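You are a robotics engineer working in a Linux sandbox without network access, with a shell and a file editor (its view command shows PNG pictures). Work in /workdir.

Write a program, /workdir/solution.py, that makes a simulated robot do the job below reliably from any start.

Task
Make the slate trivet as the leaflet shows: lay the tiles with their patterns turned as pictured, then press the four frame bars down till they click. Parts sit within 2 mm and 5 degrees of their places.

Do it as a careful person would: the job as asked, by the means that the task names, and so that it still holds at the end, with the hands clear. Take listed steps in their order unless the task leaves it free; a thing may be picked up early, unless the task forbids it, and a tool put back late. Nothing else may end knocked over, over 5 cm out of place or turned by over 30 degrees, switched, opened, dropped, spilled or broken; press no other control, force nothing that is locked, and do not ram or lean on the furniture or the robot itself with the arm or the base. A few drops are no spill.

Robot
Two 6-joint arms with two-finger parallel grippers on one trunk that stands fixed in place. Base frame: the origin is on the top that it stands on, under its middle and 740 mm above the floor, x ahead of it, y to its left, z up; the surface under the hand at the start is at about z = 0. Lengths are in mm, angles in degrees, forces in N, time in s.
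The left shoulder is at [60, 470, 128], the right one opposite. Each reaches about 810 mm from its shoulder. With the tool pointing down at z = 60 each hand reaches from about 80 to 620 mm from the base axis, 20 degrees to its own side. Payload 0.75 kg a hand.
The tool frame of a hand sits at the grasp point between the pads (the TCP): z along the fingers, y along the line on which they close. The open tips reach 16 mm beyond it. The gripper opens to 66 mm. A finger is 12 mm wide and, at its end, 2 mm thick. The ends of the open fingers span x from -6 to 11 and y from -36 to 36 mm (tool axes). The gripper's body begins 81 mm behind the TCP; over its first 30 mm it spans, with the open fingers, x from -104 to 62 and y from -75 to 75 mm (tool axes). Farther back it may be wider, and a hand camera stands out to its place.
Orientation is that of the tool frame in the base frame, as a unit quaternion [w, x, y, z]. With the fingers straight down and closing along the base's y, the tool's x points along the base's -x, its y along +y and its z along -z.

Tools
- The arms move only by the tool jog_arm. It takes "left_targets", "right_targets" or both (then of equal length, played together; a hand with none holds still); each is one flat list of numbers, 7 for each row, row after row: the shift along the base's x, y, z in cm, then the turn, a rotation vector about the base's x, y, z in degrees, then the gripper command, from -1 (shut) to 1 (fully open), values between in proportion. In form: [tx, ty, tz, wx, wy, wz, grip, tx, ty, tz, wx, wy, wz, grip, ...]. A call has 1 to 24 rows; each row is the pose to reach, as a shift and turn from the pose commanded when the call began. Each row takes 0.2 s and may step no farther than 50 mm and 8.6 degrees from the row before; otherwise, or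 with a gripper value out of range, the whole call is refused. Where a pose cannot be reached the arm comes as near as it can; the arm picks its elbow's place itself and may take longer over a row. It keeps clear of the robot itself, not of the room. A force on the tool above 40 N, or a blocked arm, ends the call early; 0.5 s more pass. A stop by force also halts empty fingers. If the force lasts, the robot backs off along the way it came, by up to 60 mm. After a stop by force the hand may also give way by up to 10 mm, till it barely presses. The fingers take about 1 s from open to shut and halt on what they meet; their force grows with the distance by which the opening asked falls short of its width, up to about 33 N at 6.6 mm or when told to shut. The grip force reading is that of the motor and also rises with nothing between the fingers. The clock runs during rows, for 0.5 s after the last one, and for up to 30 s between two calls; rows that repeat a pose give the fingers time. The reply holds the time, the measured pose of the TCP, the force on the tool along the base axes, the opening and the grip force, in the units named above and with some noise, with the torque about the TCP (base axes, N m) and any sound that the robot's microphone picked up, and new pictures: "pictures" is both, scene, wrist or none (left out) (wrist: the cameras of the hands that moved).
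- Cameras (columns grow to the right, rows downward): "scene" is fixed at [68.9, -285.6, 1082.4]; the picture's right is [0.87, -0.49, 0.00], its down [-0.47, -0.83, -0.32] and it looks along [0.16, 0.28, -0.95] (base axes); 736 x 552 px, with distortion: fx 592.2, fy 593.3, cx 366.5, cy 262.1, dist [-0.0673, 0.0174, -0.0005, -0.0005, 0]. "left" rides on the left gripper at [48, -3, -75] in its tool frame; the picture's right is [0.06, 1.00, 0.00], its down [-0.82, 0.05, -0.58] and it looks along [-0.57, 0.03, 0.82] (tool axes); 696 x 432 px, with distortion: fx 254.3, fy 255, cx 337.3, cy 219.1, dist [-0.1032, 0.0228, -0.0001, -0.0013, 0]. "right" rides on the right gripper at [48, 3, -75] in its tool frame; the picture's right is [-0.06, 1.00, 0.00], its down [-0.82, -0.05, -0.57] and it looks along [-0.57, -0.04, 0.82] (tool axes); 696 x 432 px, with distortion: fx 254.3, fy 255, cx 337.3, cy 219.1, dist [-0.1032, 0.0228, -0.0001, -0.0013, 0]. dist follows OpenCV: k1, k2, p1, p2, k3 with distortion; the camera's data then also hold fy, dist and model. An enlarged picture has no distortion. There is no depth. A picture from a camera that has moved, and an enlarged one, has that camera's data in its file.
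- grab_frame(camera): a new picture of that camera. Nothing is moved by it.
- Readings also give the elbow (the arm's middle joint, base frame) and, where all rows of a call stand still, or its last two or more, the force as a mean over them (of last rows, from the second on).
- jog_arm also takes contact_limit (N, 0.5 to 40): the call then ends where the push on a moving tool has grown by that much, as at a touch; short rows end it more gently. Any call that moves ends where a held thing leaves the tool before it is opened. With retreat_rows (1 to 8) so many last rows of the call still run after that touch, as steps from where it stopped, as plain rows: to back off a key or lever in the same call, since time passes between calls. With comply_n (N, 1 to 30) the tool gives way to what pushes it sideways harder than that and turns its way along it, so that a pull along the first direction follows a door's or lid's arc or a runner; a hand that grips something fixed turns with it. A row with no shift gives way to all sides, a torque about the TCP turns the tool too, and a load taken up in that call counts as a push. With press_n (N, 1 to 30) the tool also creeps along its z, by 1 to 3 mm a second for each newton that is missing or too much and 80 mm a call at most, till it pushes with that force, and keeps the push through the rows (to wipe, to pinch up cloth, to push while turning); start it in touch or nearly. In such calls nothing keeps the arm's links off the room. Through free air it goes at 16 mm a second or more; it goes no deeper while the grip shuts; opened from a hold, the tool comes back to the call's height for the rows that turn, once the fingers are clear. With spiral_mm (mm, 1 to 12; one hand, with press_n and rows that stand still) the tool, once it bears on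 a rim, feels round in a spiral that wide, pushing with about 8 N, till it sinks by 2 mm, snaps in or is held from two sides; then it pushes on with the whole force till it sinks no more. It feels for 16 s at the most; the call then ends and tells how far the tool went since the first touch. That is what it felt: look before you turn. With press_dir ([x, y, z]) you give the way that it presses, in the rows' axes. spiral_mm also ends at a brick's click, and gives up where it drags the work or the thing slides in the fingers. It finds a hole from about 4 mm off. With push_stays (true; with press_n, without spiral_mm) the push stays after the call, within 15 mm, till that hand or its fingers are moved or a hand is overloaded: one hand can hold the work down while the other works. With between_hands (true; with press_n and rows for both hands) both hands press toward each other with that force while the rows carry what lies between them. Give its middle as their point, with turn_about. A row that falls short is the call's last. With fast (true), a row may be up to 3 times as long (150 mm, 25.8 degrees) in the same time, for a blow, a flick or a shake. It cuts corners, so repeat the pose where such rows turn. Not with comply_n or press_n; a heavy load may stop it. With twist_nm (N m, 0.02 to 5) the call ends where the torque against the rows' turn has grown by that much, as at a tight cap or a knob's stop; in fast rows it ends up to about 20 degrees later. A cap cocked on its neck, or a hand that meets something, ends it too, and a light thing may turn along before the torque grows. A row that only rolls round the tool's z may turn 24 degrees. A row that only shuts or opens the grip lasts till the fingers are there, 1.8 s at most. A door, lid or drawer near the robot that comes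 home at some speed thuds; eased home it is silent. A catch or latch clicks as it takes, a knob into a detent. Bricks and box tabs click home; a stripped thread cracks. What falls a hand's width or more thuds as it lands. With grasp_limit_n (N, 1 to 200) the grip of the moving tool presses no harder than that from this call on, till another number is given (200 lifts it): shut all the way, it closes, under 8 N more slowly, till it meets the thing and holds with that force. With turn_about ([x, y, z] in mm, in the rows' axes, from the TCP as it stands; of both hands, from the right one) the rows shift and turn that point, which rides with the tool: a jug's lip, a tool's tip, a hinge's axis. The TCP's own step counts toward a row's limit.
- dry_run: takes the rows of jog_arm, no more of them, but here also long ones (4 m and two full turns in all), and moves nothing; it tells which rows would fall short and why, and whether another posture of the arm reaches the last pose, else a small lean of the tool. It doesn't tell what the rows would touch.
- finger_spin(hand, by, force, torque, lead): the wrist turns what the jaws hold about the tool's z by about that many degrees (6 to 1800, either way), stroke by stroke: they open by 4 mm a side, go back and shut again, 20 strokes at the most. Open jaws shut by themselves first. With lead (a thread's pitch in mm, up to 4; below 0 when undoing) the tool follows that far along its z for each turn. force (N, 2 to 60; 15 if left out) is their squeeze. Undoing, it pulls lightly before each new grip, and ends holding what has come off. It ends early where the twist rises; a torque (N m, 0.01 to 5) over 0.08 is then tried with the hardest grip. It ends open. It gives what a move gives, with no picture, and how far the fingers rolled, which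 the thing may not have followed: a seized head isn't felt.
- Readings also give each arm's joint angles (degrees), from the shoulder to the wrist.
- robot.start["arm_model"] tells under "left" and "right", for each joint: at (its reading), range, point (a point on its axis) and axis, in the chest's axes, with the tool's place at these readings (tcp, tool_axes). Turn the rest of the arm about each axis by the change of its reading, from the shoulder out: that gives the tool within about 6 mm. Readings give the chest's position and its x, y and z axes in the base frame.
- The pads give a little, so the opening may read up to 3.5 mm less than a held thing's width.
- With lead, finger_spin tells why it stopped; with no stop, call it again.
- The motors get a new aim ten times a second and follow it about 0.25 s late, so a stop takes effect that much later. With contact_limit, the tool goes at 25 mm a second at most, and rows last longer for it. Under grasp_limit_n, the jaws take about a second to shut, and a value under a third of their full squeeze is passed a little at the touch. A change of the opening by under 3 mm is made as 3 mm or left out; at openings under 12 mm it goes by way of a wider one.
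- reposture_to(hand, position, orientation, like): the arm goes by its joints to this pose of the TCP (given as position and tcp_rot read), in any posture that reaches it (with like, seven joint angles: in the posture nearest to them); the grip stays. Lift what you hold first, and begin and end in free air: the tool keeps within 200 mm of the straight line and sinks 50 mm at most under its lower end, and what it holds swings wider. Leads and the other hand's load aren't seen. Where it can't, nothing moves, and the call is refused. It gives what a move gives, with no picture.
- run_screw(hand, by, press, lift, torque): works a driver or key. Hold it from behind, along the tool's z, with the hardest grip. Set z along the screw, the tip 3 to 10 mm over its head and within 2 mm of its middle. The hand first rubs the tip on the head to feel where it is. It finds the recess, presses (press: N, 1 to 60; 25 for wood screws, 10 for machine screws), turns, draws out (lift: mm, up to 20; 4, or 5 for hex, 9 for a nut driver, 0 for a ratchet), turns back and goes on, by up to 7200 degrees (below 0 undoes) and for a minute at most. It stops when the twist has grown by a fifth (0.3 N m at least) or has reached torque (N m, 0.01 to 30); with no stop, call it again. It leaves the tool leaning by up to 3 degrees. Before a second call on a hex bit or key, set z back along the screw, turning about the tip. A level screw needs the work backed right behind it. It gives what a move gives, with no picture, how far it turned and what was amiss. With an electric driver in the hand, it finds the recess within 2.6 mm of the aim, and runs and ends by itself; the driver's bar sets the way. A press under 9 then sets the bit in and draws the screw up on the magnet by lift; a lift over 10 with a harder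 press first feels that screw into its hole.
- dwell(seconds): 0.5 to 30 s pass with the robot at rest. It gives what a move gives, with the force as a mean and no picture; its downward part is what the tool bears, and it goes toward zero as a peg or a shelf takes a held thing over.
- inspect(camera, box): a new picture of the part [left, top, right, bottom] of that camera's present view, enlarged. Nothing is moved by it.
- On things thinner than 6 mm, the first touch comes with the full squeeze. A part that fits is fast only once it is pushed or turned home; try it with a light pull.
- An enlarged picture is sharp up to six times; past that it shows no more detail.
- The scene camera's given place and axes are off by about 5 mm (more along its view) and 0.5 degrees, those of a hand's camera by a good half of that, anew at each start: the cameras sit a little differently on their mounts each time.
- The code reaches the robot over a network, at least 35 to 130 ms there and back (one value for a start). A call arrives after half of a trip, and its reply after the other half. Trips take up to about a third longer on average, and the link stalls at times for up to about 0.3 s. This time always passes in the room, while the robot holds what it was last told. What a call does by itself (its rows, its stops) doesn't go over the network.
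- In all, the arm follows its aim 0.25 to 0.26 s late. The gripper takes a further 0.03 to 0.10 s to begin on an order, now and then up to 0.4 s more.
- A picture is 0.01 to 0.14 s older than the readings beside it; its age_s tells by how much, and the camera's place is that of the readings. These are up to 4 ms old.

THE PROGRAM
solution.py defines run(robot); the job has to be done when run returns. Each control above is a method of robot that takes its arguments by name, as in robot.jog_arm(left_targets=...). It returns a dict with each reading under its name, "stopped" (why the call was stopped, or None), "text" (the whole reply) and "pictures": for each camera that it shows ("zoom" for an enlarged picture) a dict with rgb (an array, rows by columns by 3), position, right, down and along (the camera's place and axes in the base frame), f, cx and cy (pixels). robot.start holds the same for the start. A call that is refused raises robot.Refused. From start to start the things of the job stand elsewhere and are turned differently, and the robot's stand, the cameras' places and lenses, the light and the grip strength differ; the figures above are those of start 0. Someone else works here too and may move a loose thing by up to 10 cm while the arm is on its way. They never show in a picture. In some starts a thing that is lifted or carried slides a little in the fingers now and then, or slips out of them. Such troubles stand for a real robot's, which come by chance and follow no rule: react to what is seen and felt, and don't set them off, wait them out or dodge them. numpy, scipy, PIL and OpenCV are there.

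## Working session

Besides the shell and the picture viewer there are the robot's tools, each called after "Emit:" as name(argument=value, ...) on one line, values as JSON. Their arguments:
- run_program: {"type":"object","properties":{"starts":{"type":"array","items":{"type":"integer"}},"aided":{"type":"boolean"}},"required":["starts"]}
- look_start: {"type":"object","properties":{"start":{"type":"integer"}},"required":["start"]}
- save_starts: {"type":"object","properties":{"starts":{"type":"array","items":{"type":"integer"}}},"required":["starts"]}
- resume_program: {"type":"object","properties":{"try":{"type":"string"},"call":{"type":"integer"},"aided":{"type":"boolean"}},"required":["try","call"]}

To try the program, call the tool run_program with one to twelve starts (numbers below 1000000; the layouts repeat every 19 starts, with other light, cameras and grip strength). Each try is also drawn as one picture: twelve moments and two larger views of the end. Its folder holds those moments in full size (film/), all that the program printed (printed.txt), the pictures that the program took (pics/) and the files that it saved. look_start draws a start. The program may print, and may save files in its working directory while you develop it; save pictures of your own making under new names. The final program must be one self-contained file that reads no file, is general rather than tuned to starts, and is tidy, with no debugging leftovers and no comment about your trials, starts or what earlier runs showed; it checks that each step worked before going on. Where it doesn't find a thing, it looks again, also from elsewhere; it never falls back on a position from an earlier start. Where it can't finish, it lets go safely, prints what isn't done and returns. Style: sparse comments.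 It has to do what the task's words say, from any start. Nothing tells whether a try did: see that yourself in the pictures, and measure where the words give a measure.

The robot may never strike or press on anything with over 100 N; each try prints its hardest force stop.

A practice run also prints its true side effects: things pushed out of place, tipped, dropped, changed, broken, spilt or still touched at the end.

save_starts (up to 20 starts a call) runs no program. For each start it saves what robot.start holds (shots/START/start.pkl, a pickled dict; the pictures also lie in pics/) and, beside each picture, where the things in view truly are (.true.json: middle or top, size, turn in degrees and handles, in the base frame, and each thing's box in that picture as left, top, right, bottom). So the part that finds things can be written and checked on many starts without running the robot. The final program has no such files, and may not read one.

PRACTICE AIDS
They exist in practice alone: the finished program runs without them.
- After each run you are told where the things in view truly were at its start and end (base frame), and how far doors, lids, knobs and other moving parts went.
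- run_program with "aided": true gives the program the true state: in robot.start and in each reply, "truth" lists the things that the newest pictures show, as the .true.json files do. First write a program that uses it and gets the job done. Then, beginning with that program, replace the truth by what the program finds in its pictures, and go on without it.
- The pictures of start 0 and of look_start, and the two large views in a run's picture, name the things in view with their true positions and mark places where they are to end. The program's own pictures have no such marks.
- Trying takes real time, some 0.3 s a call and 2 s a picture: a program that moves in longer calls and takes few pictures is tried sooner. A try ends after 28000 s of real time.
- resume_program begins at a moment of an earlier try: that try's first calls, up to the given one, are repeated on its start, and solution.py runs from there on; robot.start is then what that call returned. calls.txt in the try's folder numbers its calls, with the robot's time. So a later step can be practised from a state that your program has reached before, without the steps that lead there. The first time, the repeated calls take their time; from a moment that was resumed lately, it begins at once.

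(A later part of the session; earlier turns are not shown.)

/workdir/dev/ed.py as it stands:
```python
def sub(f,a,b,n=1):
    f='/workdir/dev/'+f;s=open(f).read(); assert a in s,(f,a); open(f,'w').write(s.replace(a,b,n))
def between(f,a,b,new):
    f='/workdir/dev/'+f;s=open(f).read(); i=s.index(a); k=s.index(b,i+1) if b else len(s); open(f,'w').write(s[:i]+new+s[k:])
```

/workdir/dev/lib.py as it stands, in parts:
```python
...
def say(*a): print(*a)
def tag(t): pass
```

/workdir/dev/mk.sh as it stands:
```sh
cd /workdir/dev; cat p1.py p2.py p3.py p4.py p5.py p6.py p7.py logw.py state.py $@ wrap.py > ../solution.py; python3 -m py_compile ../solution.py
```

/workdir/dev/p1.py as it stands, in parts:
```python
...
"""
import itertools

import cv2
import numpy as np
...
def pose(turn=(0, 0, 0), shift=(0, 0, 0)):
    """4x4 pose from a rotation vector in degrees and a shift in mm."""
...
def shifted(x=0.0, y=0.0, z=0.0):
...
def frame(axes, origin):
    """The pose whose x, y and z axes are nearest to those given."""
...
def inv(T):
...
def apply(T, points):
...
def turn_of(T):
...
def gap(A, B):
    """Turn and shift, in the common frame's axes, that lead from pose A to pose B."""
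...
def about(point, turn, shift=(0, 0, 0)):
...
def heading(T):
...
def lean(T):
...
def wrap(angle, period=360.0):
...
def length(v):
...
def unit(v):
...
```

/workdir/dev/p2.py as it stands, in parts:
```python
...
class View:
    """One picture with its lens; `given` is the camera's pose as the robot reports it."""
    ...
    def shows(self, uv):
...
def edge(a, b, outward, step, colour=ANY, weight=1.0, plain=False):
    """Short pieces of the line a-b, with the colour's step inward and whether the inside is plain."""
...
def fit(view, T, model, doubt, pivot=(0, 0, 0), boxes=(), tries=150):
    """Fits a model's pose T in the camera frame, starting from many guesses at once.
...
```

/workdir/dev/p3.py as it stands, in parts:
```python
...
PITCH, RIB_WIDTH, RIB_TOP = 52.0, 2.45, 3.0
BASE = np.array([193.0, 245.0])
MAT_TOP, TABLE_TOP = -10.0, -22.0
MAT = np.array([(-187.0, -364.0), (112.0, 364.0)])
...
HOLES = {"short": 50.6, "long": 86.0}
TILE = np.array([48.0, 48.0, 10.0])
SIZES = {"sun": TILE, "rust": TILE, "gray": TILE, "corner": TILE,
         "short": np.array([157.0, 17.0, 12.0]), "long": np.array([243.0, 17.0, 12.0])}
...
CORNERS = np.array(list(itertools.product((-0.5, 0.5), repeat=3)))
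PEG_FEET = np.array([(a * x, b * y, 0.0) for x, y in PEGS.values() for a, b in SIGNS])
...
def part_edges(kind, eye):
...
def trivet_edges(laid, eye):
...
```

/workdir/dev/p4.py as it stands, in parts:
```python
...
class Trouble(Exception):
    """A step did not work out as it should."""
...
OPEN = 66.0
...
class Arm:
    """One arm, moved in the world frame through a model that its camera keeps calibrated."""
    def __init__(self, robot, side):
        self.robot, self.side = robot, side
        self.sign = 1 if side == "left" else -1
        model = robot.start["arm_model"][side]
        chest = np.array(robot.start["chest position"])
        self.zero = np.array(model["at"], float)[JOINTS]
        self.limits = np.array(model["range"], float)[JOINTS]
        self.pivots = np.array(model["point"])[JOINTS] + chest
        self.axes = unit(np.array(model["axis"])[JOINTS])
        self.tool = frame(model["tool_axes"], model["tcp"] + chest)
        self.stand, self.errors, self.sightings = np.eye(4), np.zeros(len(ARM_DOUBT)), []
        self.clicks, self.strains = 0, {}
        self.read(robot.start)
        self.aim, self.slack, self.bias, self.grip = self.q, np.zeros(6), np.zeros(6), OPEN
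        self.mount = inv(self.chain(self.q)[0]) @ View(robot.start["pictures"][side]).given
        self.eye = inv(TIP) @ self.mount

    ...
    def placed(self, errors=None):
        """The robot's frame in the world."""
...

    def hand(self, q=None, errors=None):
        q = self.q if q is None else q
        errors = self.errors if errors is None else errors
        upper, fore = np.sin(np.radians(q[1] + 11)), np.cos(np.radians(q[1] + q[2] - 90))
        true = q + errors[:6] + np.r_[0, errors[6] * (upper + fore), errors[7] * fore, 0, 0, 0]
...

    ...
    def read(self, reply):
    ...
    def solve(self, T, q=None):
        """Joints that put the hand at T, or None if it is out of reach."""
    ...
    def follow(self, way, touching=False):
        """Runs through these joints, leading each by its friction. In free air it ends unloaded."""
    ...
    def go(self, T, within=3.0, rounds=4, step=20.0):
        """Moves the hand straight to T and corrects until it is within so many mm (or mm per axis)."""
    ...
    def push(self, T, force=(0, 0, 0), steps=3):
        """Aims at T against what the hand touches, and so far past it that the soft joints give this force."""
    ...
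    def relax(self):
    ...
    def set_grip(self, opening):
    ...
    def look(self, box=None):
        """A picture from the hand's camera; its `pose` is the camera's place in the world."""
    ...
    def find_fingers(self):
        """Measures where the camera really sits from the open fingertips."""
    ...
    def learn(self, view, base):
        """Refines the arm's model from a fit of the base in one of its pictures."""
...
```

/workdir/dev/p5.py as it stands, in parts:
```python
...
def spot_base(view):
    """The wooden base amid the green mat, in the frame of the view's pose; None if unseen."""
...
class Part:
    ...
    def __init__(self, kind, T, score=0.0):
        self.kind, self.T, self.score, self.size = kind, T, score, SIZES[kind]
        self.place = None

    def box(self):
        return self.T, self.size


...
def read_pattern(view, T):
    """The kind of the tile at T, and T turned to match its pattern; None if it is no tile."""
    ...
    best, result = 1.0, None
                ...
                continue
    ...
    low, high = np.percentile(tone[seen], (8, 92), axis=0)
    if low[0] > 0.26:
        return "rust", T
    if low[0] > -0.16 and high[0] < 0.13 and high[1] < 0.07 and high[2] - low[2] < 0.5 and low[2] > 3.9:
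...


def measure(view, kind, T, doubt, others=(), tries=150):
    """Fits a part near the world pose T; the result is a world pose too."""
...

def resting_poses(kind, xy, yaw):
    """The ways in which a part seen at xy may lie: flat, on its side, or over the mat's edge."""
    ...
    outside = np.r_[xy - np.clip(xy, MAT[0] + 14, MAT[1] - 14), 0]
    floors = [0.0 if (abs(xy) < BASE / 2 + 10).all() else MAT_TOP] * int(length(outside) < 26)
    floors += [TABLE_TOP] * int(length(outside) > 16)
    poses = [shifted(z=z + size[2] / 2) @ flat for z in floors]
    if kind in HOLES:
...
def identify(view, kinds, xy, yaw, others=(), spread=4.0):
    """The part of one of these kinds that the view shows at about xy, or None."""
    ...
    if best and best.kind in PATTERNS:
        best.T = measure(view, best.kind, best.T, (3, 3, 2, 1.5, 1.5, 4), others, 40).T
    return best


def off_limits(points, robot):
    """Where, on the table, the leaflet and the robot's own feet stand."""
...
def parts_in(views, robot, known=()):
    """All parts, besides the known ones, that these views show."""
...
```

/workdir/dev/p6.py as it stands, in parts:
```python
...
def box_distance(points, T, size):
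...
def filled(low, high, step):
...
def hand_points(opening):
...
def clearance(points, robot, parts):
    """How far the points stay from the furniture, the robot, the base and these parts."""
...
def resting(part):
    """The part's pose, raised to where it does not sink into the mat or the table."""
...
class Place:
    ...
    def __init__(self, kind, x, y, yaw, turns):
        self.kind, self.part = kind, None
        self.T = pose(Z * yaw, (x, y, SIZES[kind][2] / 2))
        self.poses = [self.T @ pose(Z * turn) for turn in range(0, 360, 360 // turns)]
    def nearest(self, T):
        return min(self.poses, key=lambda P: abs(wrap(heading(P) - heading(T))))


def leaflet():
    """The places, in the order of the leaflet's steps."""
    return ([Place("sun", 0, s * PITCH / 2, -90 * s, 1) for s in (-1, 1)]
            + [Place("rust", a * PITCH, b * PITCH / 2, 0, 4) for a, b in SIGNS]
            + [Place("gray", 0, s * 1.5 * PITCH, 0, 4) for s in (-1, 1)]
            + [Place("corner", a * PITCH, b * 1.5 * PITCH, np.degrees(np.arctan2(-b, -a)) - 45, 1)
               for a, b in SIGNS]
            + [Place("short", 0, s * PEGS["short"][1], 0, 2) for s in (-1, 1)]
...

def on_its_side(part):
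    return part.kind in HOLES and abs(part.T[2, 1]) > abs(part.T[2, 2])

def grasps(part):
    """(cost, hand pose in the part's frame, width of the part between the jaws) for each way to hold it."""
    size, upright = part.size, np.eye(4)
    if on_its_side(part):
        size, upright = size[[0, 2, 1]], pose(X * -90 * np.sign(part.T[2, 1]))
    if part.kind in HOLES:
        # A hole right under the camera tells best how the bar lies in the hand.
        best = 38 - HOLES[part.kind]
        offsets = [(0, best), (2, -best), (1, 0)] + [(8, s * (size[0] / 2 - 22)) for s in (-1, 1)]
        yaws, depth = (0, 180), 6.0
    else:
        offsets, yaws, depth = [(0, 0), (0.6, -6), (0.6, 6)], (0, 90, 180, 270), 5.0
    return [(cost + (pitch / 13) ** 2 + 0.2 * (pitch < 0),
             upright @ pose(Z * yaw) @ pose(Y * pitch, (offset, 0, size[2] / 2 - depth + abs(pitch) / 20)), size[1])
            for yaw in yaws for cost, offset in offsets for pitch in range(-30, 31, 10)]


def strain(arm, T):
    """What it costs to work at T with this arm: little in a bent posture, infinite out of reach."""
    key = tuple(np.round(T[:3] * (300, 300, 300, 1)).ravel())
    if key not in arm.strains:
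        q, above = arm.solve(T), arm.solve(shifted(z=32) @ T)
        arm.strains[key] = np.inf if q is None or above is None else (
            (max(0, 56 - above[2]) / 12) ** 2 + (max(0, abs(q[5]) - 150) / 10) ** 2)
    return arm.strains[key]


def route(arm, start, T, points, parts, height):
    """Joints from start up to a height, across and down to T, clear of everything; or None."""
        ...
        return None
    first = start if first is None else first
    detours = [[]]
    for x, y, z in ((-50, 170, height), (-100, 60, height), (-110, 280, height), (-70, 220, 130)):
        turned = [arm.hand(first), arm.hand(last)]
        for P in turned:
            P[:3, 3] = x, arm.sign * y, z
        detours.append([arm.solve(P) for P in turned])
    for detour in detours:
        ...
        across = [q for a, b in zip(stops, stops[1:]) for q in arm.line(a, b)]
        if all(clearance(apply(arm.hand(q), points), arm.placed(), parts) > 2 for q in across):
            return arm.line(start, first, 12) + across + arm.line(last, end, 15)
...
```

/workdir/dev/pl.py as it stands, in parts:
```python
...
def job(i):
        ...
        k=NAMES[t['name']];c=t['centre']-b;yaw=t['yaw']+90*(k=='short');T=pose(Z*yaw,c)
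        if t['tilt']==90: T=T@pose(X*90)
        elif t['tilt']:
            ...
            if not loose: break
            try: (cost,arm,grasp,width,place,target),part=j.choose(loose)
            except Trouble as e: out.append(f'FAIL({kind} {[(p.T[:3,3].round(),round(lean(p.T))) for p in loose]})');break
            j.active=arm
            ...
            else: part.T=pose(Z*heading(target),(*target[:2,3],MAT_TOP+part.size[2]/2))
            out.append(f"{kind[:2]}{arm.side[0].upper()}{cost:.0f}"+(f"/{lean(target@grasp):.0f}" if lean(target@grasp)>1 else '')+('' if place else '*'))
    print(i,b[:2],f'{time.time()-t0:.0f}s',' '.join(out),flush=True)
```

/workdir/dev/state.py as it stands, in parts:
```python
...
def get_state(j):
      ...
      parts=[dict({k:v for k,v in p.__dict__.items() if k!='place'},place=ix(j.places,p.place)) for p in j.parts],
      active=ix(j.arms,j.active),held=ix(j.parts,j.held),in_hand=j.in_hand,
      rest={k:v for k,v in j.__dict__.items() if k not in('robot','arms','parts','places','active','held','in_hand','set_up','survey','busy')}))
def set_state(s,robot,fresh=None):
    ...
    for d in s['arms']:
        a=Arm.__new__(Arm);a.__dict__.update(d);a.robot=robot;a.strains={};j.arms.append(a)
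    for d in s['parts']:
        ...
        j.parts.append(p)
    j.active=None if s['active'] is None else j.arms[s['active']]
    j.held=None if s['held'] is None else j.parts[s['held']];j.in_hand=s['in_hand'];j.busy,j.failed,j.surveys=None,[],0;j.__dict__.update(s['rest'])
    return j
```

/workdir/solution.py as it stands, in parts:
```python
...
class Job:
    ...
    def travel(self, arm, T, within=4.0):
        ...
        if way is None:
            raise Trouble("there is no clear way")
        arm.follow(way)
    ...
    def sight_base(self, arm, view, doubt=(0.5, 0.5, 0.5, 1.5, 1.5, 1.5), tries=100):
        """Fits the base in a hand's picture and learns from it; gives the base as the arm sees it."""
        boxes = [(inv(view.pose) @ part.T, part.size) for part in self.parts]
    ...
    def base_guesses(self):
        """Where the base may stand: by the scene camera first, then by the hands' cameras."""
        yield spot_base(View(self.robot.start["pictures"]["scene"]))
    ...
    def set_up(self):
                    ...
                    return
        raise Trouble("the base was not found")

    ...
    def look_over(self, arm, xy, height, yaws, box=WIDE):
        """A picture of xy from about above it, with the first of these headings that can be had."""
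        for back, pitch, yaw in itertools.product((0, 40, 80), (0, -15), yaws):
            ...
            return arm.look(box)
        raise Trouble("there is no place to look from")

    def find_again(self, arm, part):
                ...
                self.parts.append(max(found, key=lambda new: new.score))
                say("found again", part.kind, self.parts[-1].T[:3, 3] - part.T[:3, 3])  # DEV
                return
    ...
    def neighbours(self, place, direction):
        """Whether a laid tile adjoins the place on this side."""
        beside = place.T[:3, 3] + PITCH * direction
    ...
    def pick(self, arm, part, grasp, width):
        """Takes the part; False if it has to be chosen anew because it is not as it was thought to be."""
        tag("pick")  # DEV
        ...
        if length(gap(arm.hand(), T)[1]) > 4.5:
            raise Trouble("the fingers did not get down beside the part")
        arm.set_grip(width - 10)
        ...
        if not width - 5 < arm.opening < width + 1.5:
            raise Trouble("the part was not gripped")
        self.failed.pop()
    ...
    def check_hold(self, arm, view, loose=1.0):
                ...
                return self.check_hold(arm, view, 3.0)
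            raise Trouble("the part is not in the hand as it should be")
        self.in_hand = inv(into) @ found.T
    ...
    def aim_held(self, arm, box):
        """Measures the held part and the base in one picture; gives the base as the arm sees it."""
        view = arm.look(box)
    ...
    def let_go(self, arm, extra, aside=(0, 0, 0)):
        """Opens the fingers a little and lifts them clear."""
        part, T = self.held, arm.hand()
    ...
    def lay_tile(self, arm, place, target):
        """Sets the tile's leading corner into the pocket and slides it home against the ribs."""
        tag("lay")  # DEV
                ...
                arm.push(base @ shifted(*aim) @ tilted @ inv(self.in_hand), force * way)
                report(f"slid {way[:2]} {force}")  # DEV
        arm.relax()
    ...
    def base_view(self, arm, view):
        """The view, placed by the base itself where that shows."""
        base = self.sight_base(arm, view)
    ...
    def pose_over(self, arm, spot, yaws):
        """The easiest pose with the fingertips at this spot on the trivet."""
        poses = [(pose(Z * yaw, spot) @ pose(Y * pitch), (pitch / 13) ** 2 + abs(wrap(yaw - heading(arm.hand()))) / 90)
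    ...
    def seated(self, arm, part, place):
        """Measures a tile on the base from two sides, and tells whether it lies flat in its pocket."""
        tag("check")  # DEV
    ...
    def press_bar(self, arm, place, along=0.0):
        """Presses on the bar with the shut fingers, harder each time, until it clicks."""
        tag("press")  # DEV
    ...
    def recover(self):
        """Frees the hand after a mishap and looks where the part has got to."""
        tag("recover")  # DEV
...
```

View /workdir/tmp/a.png

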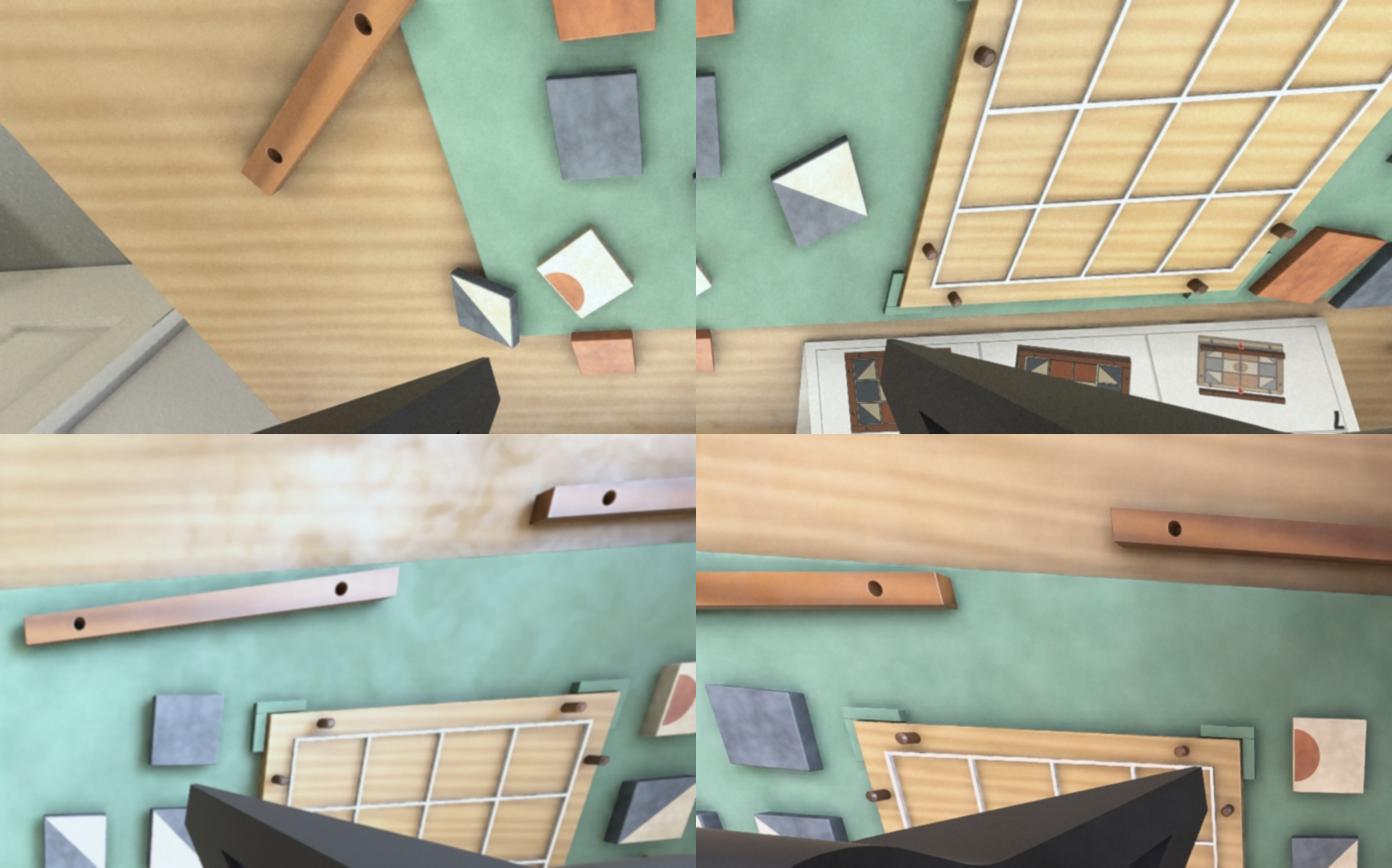

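```bash
cd /workdir/dev; cp p7.py p7_old.py; python3 - <<'E'
from ed import *
sub('p1.py','import itertools\n','import itertools\nfrom collections import Counter, namedtuple\n')
# ---- finding
sub('p5.py','''        self.place = None

    def box(self):
        return self.T, self.size
''','''        self.place, self.nudged = None, False

    def box(self):
        return self.T, self.size

    def on_its_side(self):
        return self.kind in HOLES and abs(self.T[2, 1]) > abs(self.T[2, 2])

    def width(self, in_hand):
        return abs(np.round(in_hand[1, :3])) @ self.size
''')
sub('p5.py','''    if low[0] > 0.26:
''','''    if low[0] > 0.26 or low[0] > max(0.15, high[1]):
''')
between('p5.py','def resting_poses','    floors = [0.0','''def off_the_mat(xy):
    return np.r_[xy - np.clip(xy, MAT[0] + 14, MAT[1] - 14), 0]


def resting_poses(kind, xy, yaw):
    """The ways in which a part seen at xy may lie: flat, on its side, or over the mat's edge."""
    size, flat, outside = SIZES[kind], pose(Z * yaw, (*xy, 0)), off_the_mat(xy)
''')
sub('p5.py','''    floors = [0.0 if (abs(xy) < BASE / 2 + 10).all() else MAT_TOP] * int(length(outside) < 26)
    floors += [TABLE_TOP] * int(length(outside) > 16)
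''','''    floors = [MAT_TOP] * int(length(outside) < 26) + [TABLE_TOP] * int(length(outside) > 16)
    if (abs(xy) < BASE / 2 + 10).all():
        floors = [0.0, TILE[2]]
''')
sub('p5.py','''        best.T = measure(view, best.kind, best.T, (3, 3, 2, 1.5, 1.5, 4), others, 40).T
''','''        best.T = measure(view, best.kind, best.T, (3, 3, 2, 1.5, 1.5, 4), others, 40).T
    # A bar clicks only the right way up; one that has rolled off the mat has its top facing outward.
    if best and best.T[:3, 2] @ (off_the_mat(best.T[:2, 3]) if best.on_its_side() else Z) < 0:
        best.T = best.T @ pose(X * 180)
''')
open('p5.py','a').write('''

def part_on_trivet(view, kind, known):
    """A part of this kind that lies astray on the trivet, where colours tell little; or None."""
    model, yaws = (kind, range(0, 180, 15)) if kind in HOLES else ("rust", range(0, 90, 18))
    fits = [measure(view, model, pose(Z * yaw, (x, y, 13)), (5, 5, 5, 6, 6, 4), tries=24)
            for x, y, yaw in itertools.product(range(-100, 101, 20), range(-120, 121, 20), yaws)]
    fits = [found for found in fits if all(length(found.T[:3, 3] - other.T[:3, 3]) > 7 for other in known)]
    for found in sorted(fits, key=lambda found: -found.score)[:8]:
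        part = identify(view, [model], found.T[:2, 3], heading(found.T), known, 2.0)
        if part and part.kind == kind and all(length(part.T[:3, 3] - other.T[:3, 3]) > 7 for other in known):
            return part
    return None
''')
# ---- planning
between('p6.py','def on_its_side','def strain','''def grasps(part):
    """(cost, hand pose in the part's frame) for each way to hold it."""
    height, upright = part.size[2], np.eye(4)
    if part.on_its_side():
        height, upright = part.size[1], pose(X * -90 * np.sign(part.T[2, 1]))
    if part.kind in HOLES:
        # A hole right under the camera tells best how the bar lies in the hand.
        best, end = 38 - HOLES[part.kind], part.size[0] / 2 - 22
        offsets = [(0, best), (2, -best), (1, 0), (8, end), (8, -end)]
        yaws, steepest, depth = (0, 180), 30, 6.0
    else:
        offsets = [(0, 0), (0.6, -6), (0.6, 6)]
        yaws, steepest, depth = (0, 90, 180, 270), 50, 5.0
    return [(cost + (pitch / 13) ** 2 + 0.2 * (pitch < 0),
             upright @ pose(Z * yaw) @ pose(Y * pitch, (offset, 0, height / 2 - depth + abs(pitch) / 20)))
            for yaw in yaws for cost, offset in offsets for pitch in range(-steepest, steepest + 1, 10)]


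def setting_down(part, spot, grasp):
    """The pose in which to let the part go at a spot: tipped, where the hand would lean too far."""
    if part.on_its_side():
        T = spot @ pose(X * 44 * np.sign(part.T[2, 1]))
    else:
        T = spot @ pose(unit(np.cross(grasp[:3, 2], Z)) * max(0, lean(grasp) - 30))
    return shifted(z=MAT_TOP - apply(T, CORNERS * part.size)[:, 2].min()) @ T


''')
sub('p6.py','''        self.kind, self.part = kind, None
''','''        self.kind, self.part, self.checked = kind, None, False
''')
sub('p6.py','''        return min(self.poses, key=lambda P: abs(wrap(heading(P) - heading(T))))
''','''        return min(self.poses, key=lambda P: abs(wrap(heading(P) - heading(T))))

    def has_about(self, part):
        """Whether the part lies so nearly in place that fingertips can slide it there."""
        turn, shift = gap(self.nearest(part.T), part.T)
        return part.kind == self.kind and length(turn) < 25 and length(shift[:2]) < 20

    def distance(self, part):
        return box_distance(apply(self.T, filled(-SIZES[self.kind] / 2, SIZES[self.kind] / 2, 9)), *part.box()).min()
''')
sub('p6.py','''    first = start if first is None else first
''','''    first = start if first is None else first

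    def room(q):
        return clearance(apply(arm.hand(q), points), arm.placed(), parts)

    least = min(2, room(first) - 1)
''')
sub('p6.py','''        if all(clearance(apply(arm.hand(q), points), arm.placed(), parts) > 2 for q in across):''','''        if all(room(q) > least for q in across):''')
E
cat > p7.py <<'E'


# ---------------------------------------------------------------- the job

AHEAD, CLOSE = (180, 0, 516, 210), (150, 20, 530, 257)
WIDE, WIDEST = (110, 0, 570, 287), (70, 0, 610, 337)
QUARTERS = np.arange(0, 360, 90)
PATIENCE = 8

Plan = namedtuple("Plan", "cost part arm grasp opening place target")


def cheapest(plans):
    return sorted(plans, key=lambda plan: plan[0])


class Job:
    def __init__(self, robot):
        self.robot = robot
        self.arms = [Arm(robot, side) for side in ("left", "right")]
        self.places, self.parts = leaflet(), []
        self.active, self.busy, self.held, self.in_hand = None, None, None, None
        self.failed, self.setbacks, self.surveys, self.clicks = [], Counter(), 0, 0

    # ------------------------------------------------------------ getting about

    def others(self, part=None):
        return [other for other in self.parts if other is not part and other is not self.held]

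    def nearest_arm(self, T):
        return min(self.arms, key=lambda arm: length(T[:3, 3] - arm.shoulder()) - 60 * (arm is self.active))

    def outline(self, arm, part=None, in_hand=None):
        points = hand_points(arm.opening)
        if part is not None:
            points = np.vstack([points, apply(in_hand, filled(-part.size / 2, part.size / 2, 14))])
        return points

    def travel(self, arm, T, within=4.0):
        if self.active is not arm:
            self.park()
        self.active = arm
        points = self.outline(arm, self.held, self.in_hand)
        way = route(arm, arm.q, T, points, self.others(), 36 if self.held else 50)
        if way is None:
            raise Trouble("there is no clear way")
        arm.follow(way)
        if length(gap(arm.hand(), T)[1]) > within:
            arm.go(T, within)

    def park(self):
        if self.active:
            self.travel(self.active, self.active.placed() @ self.active.rest, 25)
        self.active = None

    def pose_over(self, arm, spot, yaws):
        """The easiest pose with the fingertips at this spot on the trivet."""
        poses = []
        for yaw, pitch in itertools.product(yaws, (0, -10, 10, -20, 20)):
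            T = pose(Z * yaw, spot) @ pose(Y * pitch)
            poses.append((strain(arm, T) + (pitch / 13) ** 2 + abs(wrap(yaw - heading(arm.hand()))) / 90, T))
        for cost, T in cheapest(poses):
            if cost < np.inf and clearance(apply(shifted(z=14) @ T, hand_points(OPEN)), arm.placed(), []) > 2:
                return T
        raise Trouble("a spot on the base is out of reach")

    # ------------------------------------------------------------ looking

    def sight_base(self, arm, view, doubt=(0.5, 0.5, 0.5, 1.5, 1.5, 1.5), tries=100):
        """Fits the base in a hand's picture and learns from it; gives the base as the arm sees it."""
        boxes = [(inv(view.pose) @ part.T, part.size) for part in self.parts]
        laid = [part for part in self.parts if part.place]
        found = fit(view, inv(view.pose), lambda eye: trivet_edges(laid, eye), doubt,
                    arm.hand(view.q)[:3, 3], boxes, tries)
        say("  base", round(found.support, 2), found.pieces, np.r_[gap(arm.hand(view.q), inv(found.T) @ inv(arm.eye))], found.spread)  # DEV
        if found.support < 0.7 or found.pieces < 11:
            return None
        arm.learn(view, found)
        return view.pose @ found.T

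    def base_view(self, arm, view):
        """The view, placed by the base itself where that shows."""
        base = self.sight_base(arm, view)
        if base is not None:
            view.pose = inv(base) @ view.pose
        return view

    def calibrate(self, arm):
        arm.sightings = []
        for x, y, z, yaw, pitch in ((-25, 50, 120, 0, 0), (-50, 60, 150, 0, -10), (0, 90, 70, -90, -15),
                                    (-50, 40, 70, -170, 0), (-30, 50, 60, 20, 15), (-30, 80, 70, -130, -20),
                                    (-60, 90, 60, -30, -15), (-70, 70, 80, -60, 0)):
            T = pose(Z * yaw * arm.sign, (x, y * arm.sign, z)) @ pose(Y * pitch)
            if len(arm.sightings) < 5 and arm.solve(T) is not None:
                self.travel(arm, T, 10)
                doubt = np.repeat((1.5, 5) if arm.sightings else (3.5, 12), 3)
                self.sight_base(arm, arm.look(AHEAD), doubt, 300 if arm.sightings else 900)
        say("errors", arm.errors, arm.placed()[:3, 3])  # DEV
        return len(arm.sightings) >= 3

    def base_guesses(self):
        """Where the base may stand: by the scene camera first, then by the hands' cameras."""
        yield spot_base(View(self.robot.start["pictures"]["scene"]))
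        self.park()
        yield spot_base(View(self.robot.grab_frame(camera="scene")["pictures"]["scene"]))
        for arm, x in itertools.product(self.arms, (270, 220)):
            self.park()
            arm.go(arm.placed() @ shifted(x, arm.sign * 120, 330), 20)
            self.active, view = arm, arm.look()
            view.pose = view.given
            yield spot_base(view)

    def set_up(self):
        tag("finger")  # DEV
        for arm in self.arms:
            arm.set_grip(OPEN)
            for _ in range(4):
                if arm.find_fingers():
                    break
                arm.go(shifted(-15, arm.sign * 45, 0) @ arm.hand(), 10)
        tag("calib")  # DEV
        for arm in self.arms:
            arm.go(arm.placed() @ arm.rest, 25, step=35)
        for base in self.base_guesses():
            if base is not None:
                for arm in self.arms:
                    arm.stand, arm.errors = inv(base), 0 * arm.errors
                if all(self.calibrate(arm) for arm in self.arms):
                    return
        raise Trouble("the base was not found")

    def lacking(self):
        return Counter(place.kind for place in self.places) - Counter(part.kind for part in self.parts)

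    def survey(self):
        """Looks over the whole table, each time from elsewhere, for the parts that are not in place."""
        tag("survey")  # DEV
        views, yaw = [], (0, 25, -20)[self.surveys % 3]
        self.surveys += 1
        for arm in sorted(self.arms, key=lambda arm: arm is not self.active):
            arm.set_grip(OPEN)
            for x, pitch in ((235, 16), (240, 0), (320, 0), (350, -14)):
                T = shifted(x, arm.sign * (240 - yaw), 250) @ pose(Z * yaw * arm.sign) @ pose(Y * pitch)
                self.travel(arm, arm.placed() @ T, 15)
                views += [arm.look((20, 0, 360, 212)), arm.look((320, 0, 660, 212))]
        self.parts = [part for part in self.parts if part.place]
        self.parts += parts_in(views, arm.placed(), self.parts)
        for view in views:  # glare hides a part from one side only
            if self.lacking():
                self.parts += [part for part in parts_in([view], arm.placed(), self.parts) if part.kind in self.lacking()]
        say("survey", len(self.parts), self.lacking())  # DEV

    def look_over(self, arm, xy, height, yaws, box=WIDE):
        """A picture of xy from about above it, with the first of these headings that can be had."""
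        arm.grip = OPEN
        for back, pitch, yaw in itertools.product((0, 40, 80), (0, -15), yaws):
            aim = pose(Z * yaw, (*xy, 0)) @ pose(Y * pitch) @ shifted(10 - 0.12 * height - back, 0, height)
            if arm.solve(aim) is None or clearance(apply(aim, hand_points(OPEN)), arm.placed(), []) < 5:
                continue
            try:
                self.travel(arm, aim, 10)
            except Trouble:
                continue
            return arm.look(box)
        raise Trouble("there is no place to look from")

    def look_around(self, arm, kind, xy):
        """Looks from two sides for a part of this kind, near xy, that is not known yet."""
        tag("again")  # DEV
        for height, turn in ((150, 0), (210, 180)):
            yaws = [-arm.sign * (turn + more) for more in (0, 45, 90, -45)]
            view = self.look_over(arm, xy, height, yaws, WIDEST)
            found = [new for new in parts_in([view], arm.placed(), self.parts) if new.kind == kind]
            if not found and self.busy and (abs(xy) < BASE / 2 + 50).all():
                found = filter(None, [part_on_trivet(self.base_view(arm, view), kind, self.parts)])
            for new in sorted(found, key=lambda new: -new.score):
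                say("found again", kind, new.T[:3, 3], new.T[:2, 3] - xy, round(lean(new.T)), round(new.score))  # DEV
                return new
        return None

    def find_again(self, arm, part):
        self.parts.remove(part)
        new = self.look_around(arm, part.kind, part.T[:2, 3])
        if new:
            part.T = new.T
            self.parts.append(part)

    def confirm(self, view, part, doubt):
        """Refines a part's pose from the view; False if it is not there."""
        found = measure(view, part.kind, part.T, doubt, self.others(part))
        say("  part", part.kind, round(found.support, 2), found.pieces, np.r_[gap(part.T, found.T)], found.spread)  # DEV
        if found.support < 0.7 or found.pieces < 14:
            return False
        if part.kind not in HOLES:
            named = read_pattern(view, found.T)
            if named is None:
                return False
            part.kind, found.T = named
        part.T = found.T
        return True

    # ------------------------------------------------------------ choosing

    def neighbours(self, place, direction):
        """Whether a laid tile adjoins the place on this side."""
        beside = place.T[:3, 3] + PITCH * direction
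        return any(other.part and length(other.T[:3, 3] - beside) < 20 for other in self.places[:12])

    def holds(self, part):
        """Plans, as yet without a goal, for taking the part where it lies."""
        found, lying, others = [], resting(part), self.others(part)
        for arm, (cost, grasp) in itertools.product(self.arms, grasps(part)):
            T = lying @ grasp
            if length(T[:3, 3] - arm.shoulder()) > 720 or strain(arm, T) == np.inf:
                continue
            cost += 0.5 * strain(arm, T) + 6 * sum(length(np.r_[gap(T, tried)]) < 25 for tried in self.failed)
            for spare, risk in ((11, 0), (6, 4)):
                opening = part.width(inv(grasp)) + spare
                room = min(clearance(apply(shifted(z=up) @ T, hand_points(opening)), arm.placed(), others)
                           for up in (0, 12))
                if room > 1:
                    found.append(Plan(cost + risk + max(0, 3.5 - room), part, arm, grasp, opening, None, None))
                    break
        return cheapest(found)

    def fit_cost(self, arm, place, target, grasp):
        T = target @ grasp
        if lean(T) > 24 or abs(grasp[0, 3]) > 52 or strain(arm, T) == np.inf:
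            return np.inf
        if clearance(apply(shifted(z=14) @ T, hand_points(54)), arm.placed(), []) < 2:
            return np.inf
        cost = strain(arm, T) + 0.5 * (arm is not self.active)
        if place.kind not in HOLES:
            jaws = np.round(T[:3, 1])
            cost += (0, 3, 30)[self.neighbours(place, jaws) + self.neighbours(place, -jaws)]
            tips = apply(T, [Y * 26, Y * -26])
            cost += 2 * (length(tips[:, None, :2] - PEG_FEET[:, :2]).min() < 12)
        return cost

    def options(self, part):
        """Plans that bring the part straight to a free place."""
        found = []
        places = [place for place in self.places if place.kind == part.kind and not place.part
                  and all(other.place or place.distance(other) > 1 for other in self.others(part))]
        for hold, place in itertools.product(self.holds(part), places):
            for target in place.poses:
                way = length(target[:3, 3] - part.T[:3, 3]) / 250 + abs(wrap(heading(target) - heading(part.T))) / 300
                cost = hold.cost + way + self.fit_cost(hold.arm, place, target, hold.grasp)
                if cost < 40:
                    found.append(hold._replace(cost=cost, place=place, target=target))
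        return cheapest(found)

    def free_spots(self, part):
        """Poses on the mat, well apart, where the part can be put down; the roomy and near ones first."""
        spots, chosen = [], []
        for x, y, yaw in itertools.product(range(-150, 51, 20), range(-320, 321, 20), (0, 90)):
            T = pose(Z * yaw, (x, y, MAT_TOP + part.size[2] / 2))
            points = apply(T, filled(-part.size / 2, part.size / 2, 14))
            if (points[:, :2] > MAT[0] + 8).all() and (points[:, :2] < MAT[1] - 8).all():
                boxes = [(np.eye(4), (*(BASE + 16), 60))] + [other.box() for other in self.others(part)]
                room = min(box_distance(points, *box).min() for box in boxes)
                far = length(T[:3, 3] - (-100, 0, 0)) + length(T[:3, 3] - part.T[:3, 3])
                spots += [(far + 15 * max(0, 25 - room), T)] * int(room > 10)
        for _, T in cheapest(spots):
            if all(length(T[:3, 3] - other[:3, 3]) > 50 for other in chosen):
                chosen.append(T)
        return chosen

    def detours(self, part):
        """Plans that put the part down on the mat, from where it can be brought straight to a place."""
        holds, found, now = self.holds(part)[:20], [], part.T
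        for spot in self.free_spots(part)[:12] if holds else ():
            part.T = spot
            onward = self.options(part)
            part.T = now
            for hold, turn in itertools.product(holds if onward else (), QUARTERS[::1 + (part.kind in HOLES)]):
                target = setting_down(part, spot @ pose(Z * turn), hold.grasp)
                T, arm = target @ hold.grasp, hold.arm
                cost = 6 + onward[0].cost + hold.cost + strain(arm, T) + abs(wrap(heading(target) - heading(now))) / 200
                if cost < np.inf and clearance(apply(T, hand_points(hold.opening)), arm.placed(), self.others(part)) > 2:
                    found.append(hold._replace(cost=cost, target=target))
            if len(found) > 60:
                break
        return cheapest(found)

    def passable(self, plan, start=None):
        points = self.outline(plan.arm, plan.part, inv(plan.grasp))
        start = plan.arm.solve(resting(plan.part) @ plan.grasp) if start is None else start
        end = shifted(z=28) @ plan.target @ plan.grasp
        return route(plan.arm, start, end, points, self.others(plan.part), 36) is not None

    def choose(self, parts):
        """The best plan for one of these parts, or None."""
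        plans = cheapest(plan for part in parts for plan in self.options(part)[:12])
        best = next(filter(self.passable, plans), None)
        if best is None or best.cost > 14:
            plans = [plan for part in parts for plan in self.detours(part)[:30]] + [best] * bool(best)
            best = next(filter(self.passable, cheapest(plans)), None)
        return best

    # ------------------------------------------------------------ taking and carrying

    def pick(self, plan):
        """Takes the part; False if it has to be chosen anew because it is not as it was thought to be."""
        tag("pick")  # DEV
        arm, part, grasp = plan.arm, plan.part, plan.grasp
        kind, before, width = part.kind, part.T, part.width(inv(grasp))
        up = unit((part.T @ grasp)[:3, 2] * 0.3 + Z * 0.7)
        arm.grip = OPEN
        if kind in HOLES:
            yaws = sorted(heading(part.T) + QUARTERS[1::2], key=lambda yaw: abs(wrap(yaw + 40 * arm.sign)))
            view = self.look_over(arm, part.T[:2, 3], 105, yaws + [0, -90 * arm.sign], (130, 0, 550, 262))
            there = identify(view, [kind], part.T[:2, 3], heading(part.T), self.others(part))
            if there:
                part.T = min((there.T, there.T @ pose(Z * 180)), key=lambda T: length(gap(T, before)[0]))
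        else:
            self.travel(arm, shifted(*up * 45) @ part.T @ grasp)
            there = self.confirm(arm.look(CLOSE), part, (4, 4, 4, 4, 4, 3))
        if there:
            turn, shift = gap(before, part.T)
            if part.kind != kind or length(turn) > 12 or length(shift) > 15:
                return False
            arm.grip = plan.opening
            self.travel(arm, shifted(*up * 18) @ part.T @ grasp, 2.5 if plan.opening > width + 8 else 1.2)
            there = self.confirm(arm.look(CLOSE), part, (1, 0.4, 1, 1, 1, 0.6) if kind in HOLES else (1.5,) * 6)
        if not there:
            self.find_again(arm, part)
            return False
        T = part.T @ grasp
        self.failed.append(T)
        arm.go(shifted(*up) @ T, (2, 2, 1.5), rounds=3, step=6)
        if abs(gap(arm.hand(), T)[1] @ up) > 0.9:
            arm.go(T, (2, 2, 0.9), rounds=3)
        say("  grasp", np.r_[gap(T, arm.hand())], arm.force)  # DEV
        if length(gap(arm.hand(), T)[1]) > 4.5 or gap(T, arm.hand())[1] @ up > 3:
            raise Trouble("the fingers did not get down beside the part")
        arm.set_grip(width - 10)
        say("  width", arm.opening, np.r_[gap(T, arm.hand())], arm.force)  # DEV
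        if not width - 5 < arm.opening < width + 1.5:
            raise Trouble("the part was not gripped")
        self.failed.pop()
        turn, shift = gap(inv(grasp), inv(arm.hand()) @ part.T)
        self.held, self.in_hand = part, about(inv(grasp)[:3, 3], turn * Y, shift * (X + Z)) @ inv(grasp)
        part.nudged = False
        return True

    def check_hold(self, arm, view):
        """Measures how the held part sits between the fingers, where it may have slid."""
        part, hand = self.held, arm.hand(view.q)
        into = inv(view.pose) @ hand
        for loose in (1, 3) if arm.opening > arm.grip + 3 else ():
            doubt = np.array([0.4, 4 * loose, 0.4, 3 * loose, 0.4, 1.5 * loose])
            if abs(self.in_hand[1, 0]) > 0.7:
                doubt = doubt[[1, 0, 2, 4, 3, 5]]
            found = fit(view, into @ self.in_hand, lambda eye: part_edges(part.kind, eye), doubt,
                        inv(self.in_hand)[:3, 3])
            say("  hold", round(found.support, 2), found.pieces, np.r_[gap(self.in_hand, inv(into) @ found.T)], found.spread, arm.opening)  # DEV
            if found.support > 0.6:
                self.in_hand = inv(into) @ found.T
                part.T = hand @ self.in_hand
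                return
        raise Trouble("the part is not in the hand as it should be")

    def aim_held(self, arm, box):
        """Measures the held part and the base in one picture; gives the base as the arm sees it."""
        view = arm.look(box)
        self.check_hold(arm, view)
        base = self.sight_base(arm, view)
        return np.eye(4) if base is None else base

    def let_go(self, arm, spare, aside=np.zeros(3)):
        """Opens the fingers a little and lifts them clear."""
        part, T = self.held, arm.hand()
        part.T = T @ self.in_hand
        self.held, arm.grip = None, part.width(self.in_hand) + spare
        arm.follow([arm.goal(shifted(*aside) @ T)] * 3)
        arm.go(shifted(*(aside + 14 * T[:3, 2])) @ T, 6, step=5)

    def put_down(self, arm, target):
        tag("down")  # DEV
        part = self.held
        self.travel(arm, shifted(z=28) @ target @ inv(self.in_hand))
        arm.go(shifted(z=5) @ target @ inv(self.in_hand), 2, step=8)
        arm.push(shifted(z=-2) @ target @ inv(self.in_hand))
        arm.relax()
        self.let_go(arm, 9)
        part.T = pose(Z * heading(part.T), (*part.T[:2, 3], MAT_TOP + part.size[2] / 2))

    def drag(self, arm, spot, turn, shift, way, opening):
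        """Sets the fingertips on a spot of a part and slides it, on past the goal along the way."""
        tag("nudge")  # DEV
        T = self.pose_over(arm, spot, QUARTERS)
        arm.grip = opening
        self.travel(arm, shifted(z=20) @ T)
        arm.go(shifted(z=9) @ T, 3)
        arm.push(shifted(z=-2) @ T, -3 * Z, 5)
        say("  touch", np.r_[gap(T, arm.hand())], arm.force, shift, way)  # DEV
        goal = about(spot, turn * Z, shift * (X + Y)) @ arm.hand()
        for force in (1, 3, 5):
            arm.push(shifted(*(2 * way - 3 * Z)) @ goal, force * way - 3 * Z, 3 + int(length(shift) / 4))
            say("  drag", np.r_[gap(goal, arm.hand())], arm.force)  # DEV
            if gap(goal, arm.hand())[1] @ way > 0.8:
                break
        arm.relax()
        arm.go(shifted(z=14) @ arm.hand(), 6, step=5)

    def disturb(self, place):
        """Marks the tiles round a place, where the fingers have worked, to be checked again."""
        for other in self.places[:12]:
            if other.part and place.distance(other.part) < 5.3:
                other.checked = False

    # ------------------------------------------------------------ tiles

    def lay_tile(self, arm, place, target):
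        """Sets the tile's leading corner into the pocket and slides it home against the ribs."""
        tag("lay")  # DEV
        part, base, inward = self.held, np.eye(4), np.zeros(3)
        for axis in (X, Y):
            ahead, behind = self.neighbours(place, axis), self.neighbours(place, -axis)
            if not (ahead and behind):
                inward += axis * (ahead - behind or -np.sign(target[:3, 3] @ axis) or 1)
        tilted = about(target[:3, 3] - Z * TILE[2] / 2, 2.5 * np.cross(Z, inward)) @ target

        def hand_at(shift):
            return base @ shifted(*shift) @ tilted @ inv(self.in_hand)

        def off():
            return gap(base @ target, arm.hand() @ self.in_hand)[1]

        def report(name):  # DEV
            say("  " + name, np.r_[gap(base @ target, arm.hand() @ self.in_hand)], arm.force)  # DEV

        self.travel(arm, hand_at(30 * Z - 2.5 * inward))
        base = self.aim_held(arm, CLOSE)
        arm.go(hand_at(16 * Z - 2.5 * inward), 2, step=8)
        base = self.aim_held(arm, CLOSE)
        arm.go(hand_at(8 * Z - 2.2 * inward), (1.2, 1.2, 2), step=4)
        say("  inward", inward); report("above")  # DEV
        for depth in (1, 4, 7):
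            arm.push(hand_at(-depth * Z - 2.2 * inward), steps=5)
            report("down")  # DEV
            if off()[2] < 3.8:
                break
        down = -(depth + 1) * Z
        arm.push(hand_at(down + 2 * inward))
        report("slid")  # DEV
        outward = unit(target[:3, 3] - arm.shoulder())
        for short, axis in itertools.product((0.3, 1.0), sorted((X, Y), key=lambda axis: abs(axis @ outward))):
            way = axis * (inward @ axis)
            for force in (2, 4, 6):
                if off() @ way > -short:
                    break
                arm.push(hand_at(off() * (X + Y - axis) + way + down), force * way)
                report(f"slid {way[:2]} {force}")  # DEV
        arm.relax()
        report("relaxed")  # DEV
        jaws = arm.hand()[:3, 1]
        self.let_go(arm, 5, -1.5 * jaws * (jaws @ inward))
        part.T = target

    def seated(self, arm, part, place):
        """Measures a tile on the base from two sides, and tells whether it lies flat in its pocket."""
        tag("check")  # DEV
        arm.grip, top = OPEN, CORNERS[1::2] * TILE
        yaws, normal, right = QUARTERS, 0, 0
        for _ in range(2):
            T = self.pose_over(arm, apply(part.T, Z * 10), yaws)
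            self.travel(arm, shifted(z=30) @ T, 8)
            view = self.base_view(arm, arm.look(CLOSE))
            if not self.confirm(view, part, (2.5, 2.5, 2, 2, 2, 1.5)):
                raise Trouble("a laid tile is not to be seen")
            rays = unit(apply(part.T, top) - view.pose[:3, 3])
            across = np.eye(3) - rays[:, :, None] * rays[:, None]
            normal, right = normal + across, right + across @ view.pose[:3, 3]
            yaws = [yaw for yaw in yaws if abs(wrap(yaw - heading(T))) > 45]
        corners = np.linalg.solve(normal, right[..., None])[..., 0]
        u, v = unit(top[:, :2].T @ corners)
        part.T = frame([u, v, np.cross(u, v)], corners.mean(0)) @ shifted(z=-TILE[2] / 2)
        turn, shift = gap(place.nearest(part.T), part.T)
        heights = apply(part.T, top)[:, 2] - TILE[2]
        say("SEAT", part.kind, place.T[:2, 3], turn, shift, heights)  # DEV
        if np.ptp(heights) > 1.9 or heights.mean() > 1.3 or abs(shift[:2]).max() > 1.5 or abs(turn[2]) > 3:
            return False
        part.T = shifted(*np.clip(shift, -0.8, 0.8) * (X + Y)) @ place.nearest(part.T) @ pose(Z * turn[2])
        return True

    def seat_tile(self, arm, part, place):
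        for _ in range(5):
            if self.seated(arm, part, place):
                return
            turn, shift = gap(part.T, place.nearest(part.T))
            if not place.has_about(part):
                break
            downhill = part.T[:3, 2] / np.sin(np.radians(3.6))
            self.disturb(place)
            self.drag(arm, apply(part.T, Z * TILE[2] / 2), turn, shift, unit((shift + downhill) * (X + Y)), 16)
            part.T = place.nearest(part.T)
        raise Trouble("a tile does not settle in its pocket")

    # ------------------------------------------------------------ bars

    def lay_bar(self, arm, place, target):
        """Lines the bar's holes up over the pegs and lowers it on to them."""
        tag("lay")  # DEV
        part, base = self.held, np.eye(4)
        holes = np.array([X, -X]) * HOLES[part.kind] - Z * part.size[2] / 2

        def hand_at(height):
            return base @ shifted(z=height) @ target @ inv(self.in_hand)

        def off():
            return apply(inv(base) @ arm.hand() @ self.in_hand, holes) - apply(target, holes)

        self.travel(arm, hand_at(30))
        base = self.aim_held(arm, WIDE)
        for _ in range(3):
            arm.go(hand_at(20), (1.5, 1.5, 3), step=8)
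            base = self.aim_held(arm, WIDE)
            say("  above", off().ravel())  # DEV
            arm.push(hand_at(14))
            say("  over", off().ravel(), arm.force)  # DEV
            if length(off()[:, :2]).max() > 1.3:
                continue
            for height in (4, 0):
                if off()[:, 2].max() > 7:
                    arm.push(hand_at(height), steps=4)
                    say("  down", off().ravel(), arm.force)  # DEV
            if off()[:, 2].max() < 7:
                break
            arm.relax()
        else:
            arm.push(hand_at(3), steps=4)
        arm.relax()
        jaws = arm.hand()[:3, 1]
        self.let_go(arm, 5, jaws * np.sign(jaws @ target[:3, 3]))
        part.T = shifted(z=2) @ target

    def hole_errors(self, arm, part, place):
        """Looks how far each hole of a bar on the base is from being home on its peg."""
        tag("check")  # DEV
        now = heading(arm.hand())
        yaws = sorted(heading(place.T) + QUARTERS[1::2], key=lambda yaw: abs(wrap(yaw - now)))
        view = self.base_view(arm, self.look_over(arm, place.T[:2, 3], 85, yaws + [now]))
        if not self.confirm(view, part, (3, 2, 1, 2, 2, 4)):
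            raise Trouble("a laid bar is not to be seen")
        holes = np.array([X, -X]) * HOLES[part.kind]
        say("PEGS", part.kind, (apply(part.T, holes) - apply(place.nearest(part.T), holes)).ravel())  # DEV
        return apply(part.T, holes) - apply(place.nearest(part.T), holes)

    def clicked(self):
        return sum(arm.clicks for arm in self.arms) > self.clicks

    def press_bar(self, arm, place, along):
        """Presses on the bar with the shut fingers, harder each time, until it clicks."""
        tag("press")  # DEV
        T = self.pose_over(arm, apply(place.T, (along, 0, SIZES[place.kind][2] / 2)), QUARTERS)
        arm.grip = 0
        self.travel(arm, shifted(z=22) @ T)
        arm.go(shifted(z=10) @ T, 2)
        for force in (2, 6, 10, 14):
            arm.push(T, -Z * force)
            say("  press", force, np.r_[gap(T, arm.hand())], arm.force, self.clicked())  # DEV
            if self.clicked() and force > 2 or length(arm.force) > 30 or length(gap(T, arm.hand())[1][:2]) > 6:
                break
        arm.relax()
        arm.go(shifted(z=22) @ T, 8)

    def seat_bar(self, arm, part, place):
        """Slides any end that rests on its peg into line, then presses the bar home."""
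        spots = [0.0, 0.8, -0.8]
        for _ in range(8):
            off = self.hole_errors(arm, part, place)
            end = off[:, 2].argmax()
            if off[end, 2] > 6 and place.has_about(part):
                spot = apply(part.T, ((1 - 2 * end) * (HOLES[part.kind] - 10), 0, part.size[2] / 2))
                self.drag(arm, spot, 0, -off[end], unit(-off[end] * (X + Y)), 0)
                part.T = shifted(z=4) @ place.nearest(part.T)
            elif length(off[:, :2]).max() > 2.5:
                break
            elif self.clicked() and len(spots) < 3:
                self.clicks = sum(arm.clicks for arm in self.arms)
                part.T = place.nearest(part.T)
                return True
            elif spots:
                self.press_bar(arm, place, spots.pop(0) * HOLES[part.kind])
            else:
                return False
        raise Trouble("a bar is not on its pegs")

    # ------------------------------------------------------------ the whole

    def settle(self, arm, part, place):
        """Sees a part that lies at its place right home."""
        self.busy, part.nudged = part, True
        part.place = place.part = None
        if part.kind in HOLES:
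            place.checked = self.seat_bar(arm, part, place)
        else:
            self.seat_tile(arm, part, place)
            place.checked = True
        part.place, place.part = place, part

    def step(self, kind):
        """Brings one part of this kind nearer to its place."""
        loose = [part for part in self.parts if part.kind == kind and not part.place]
        if not loose:
            return self.search(kind)
        for part, place in itertools.product(loose, self.places):
            if not place.part and place.has_about(part) and not (part.nudged and self.choose([part])):
                return self.settle(self.nearest_arm(place.T), part, place)
        astray = [part for part in loose if (abs(part.T[:2, 3]) < BASE / 2).all()]
        plan = astray and self.choose(astray) or self.choose(loose)
        if plan is None:
            self.survey()
            raise Trouble(f"no {kind} piece can be reached")
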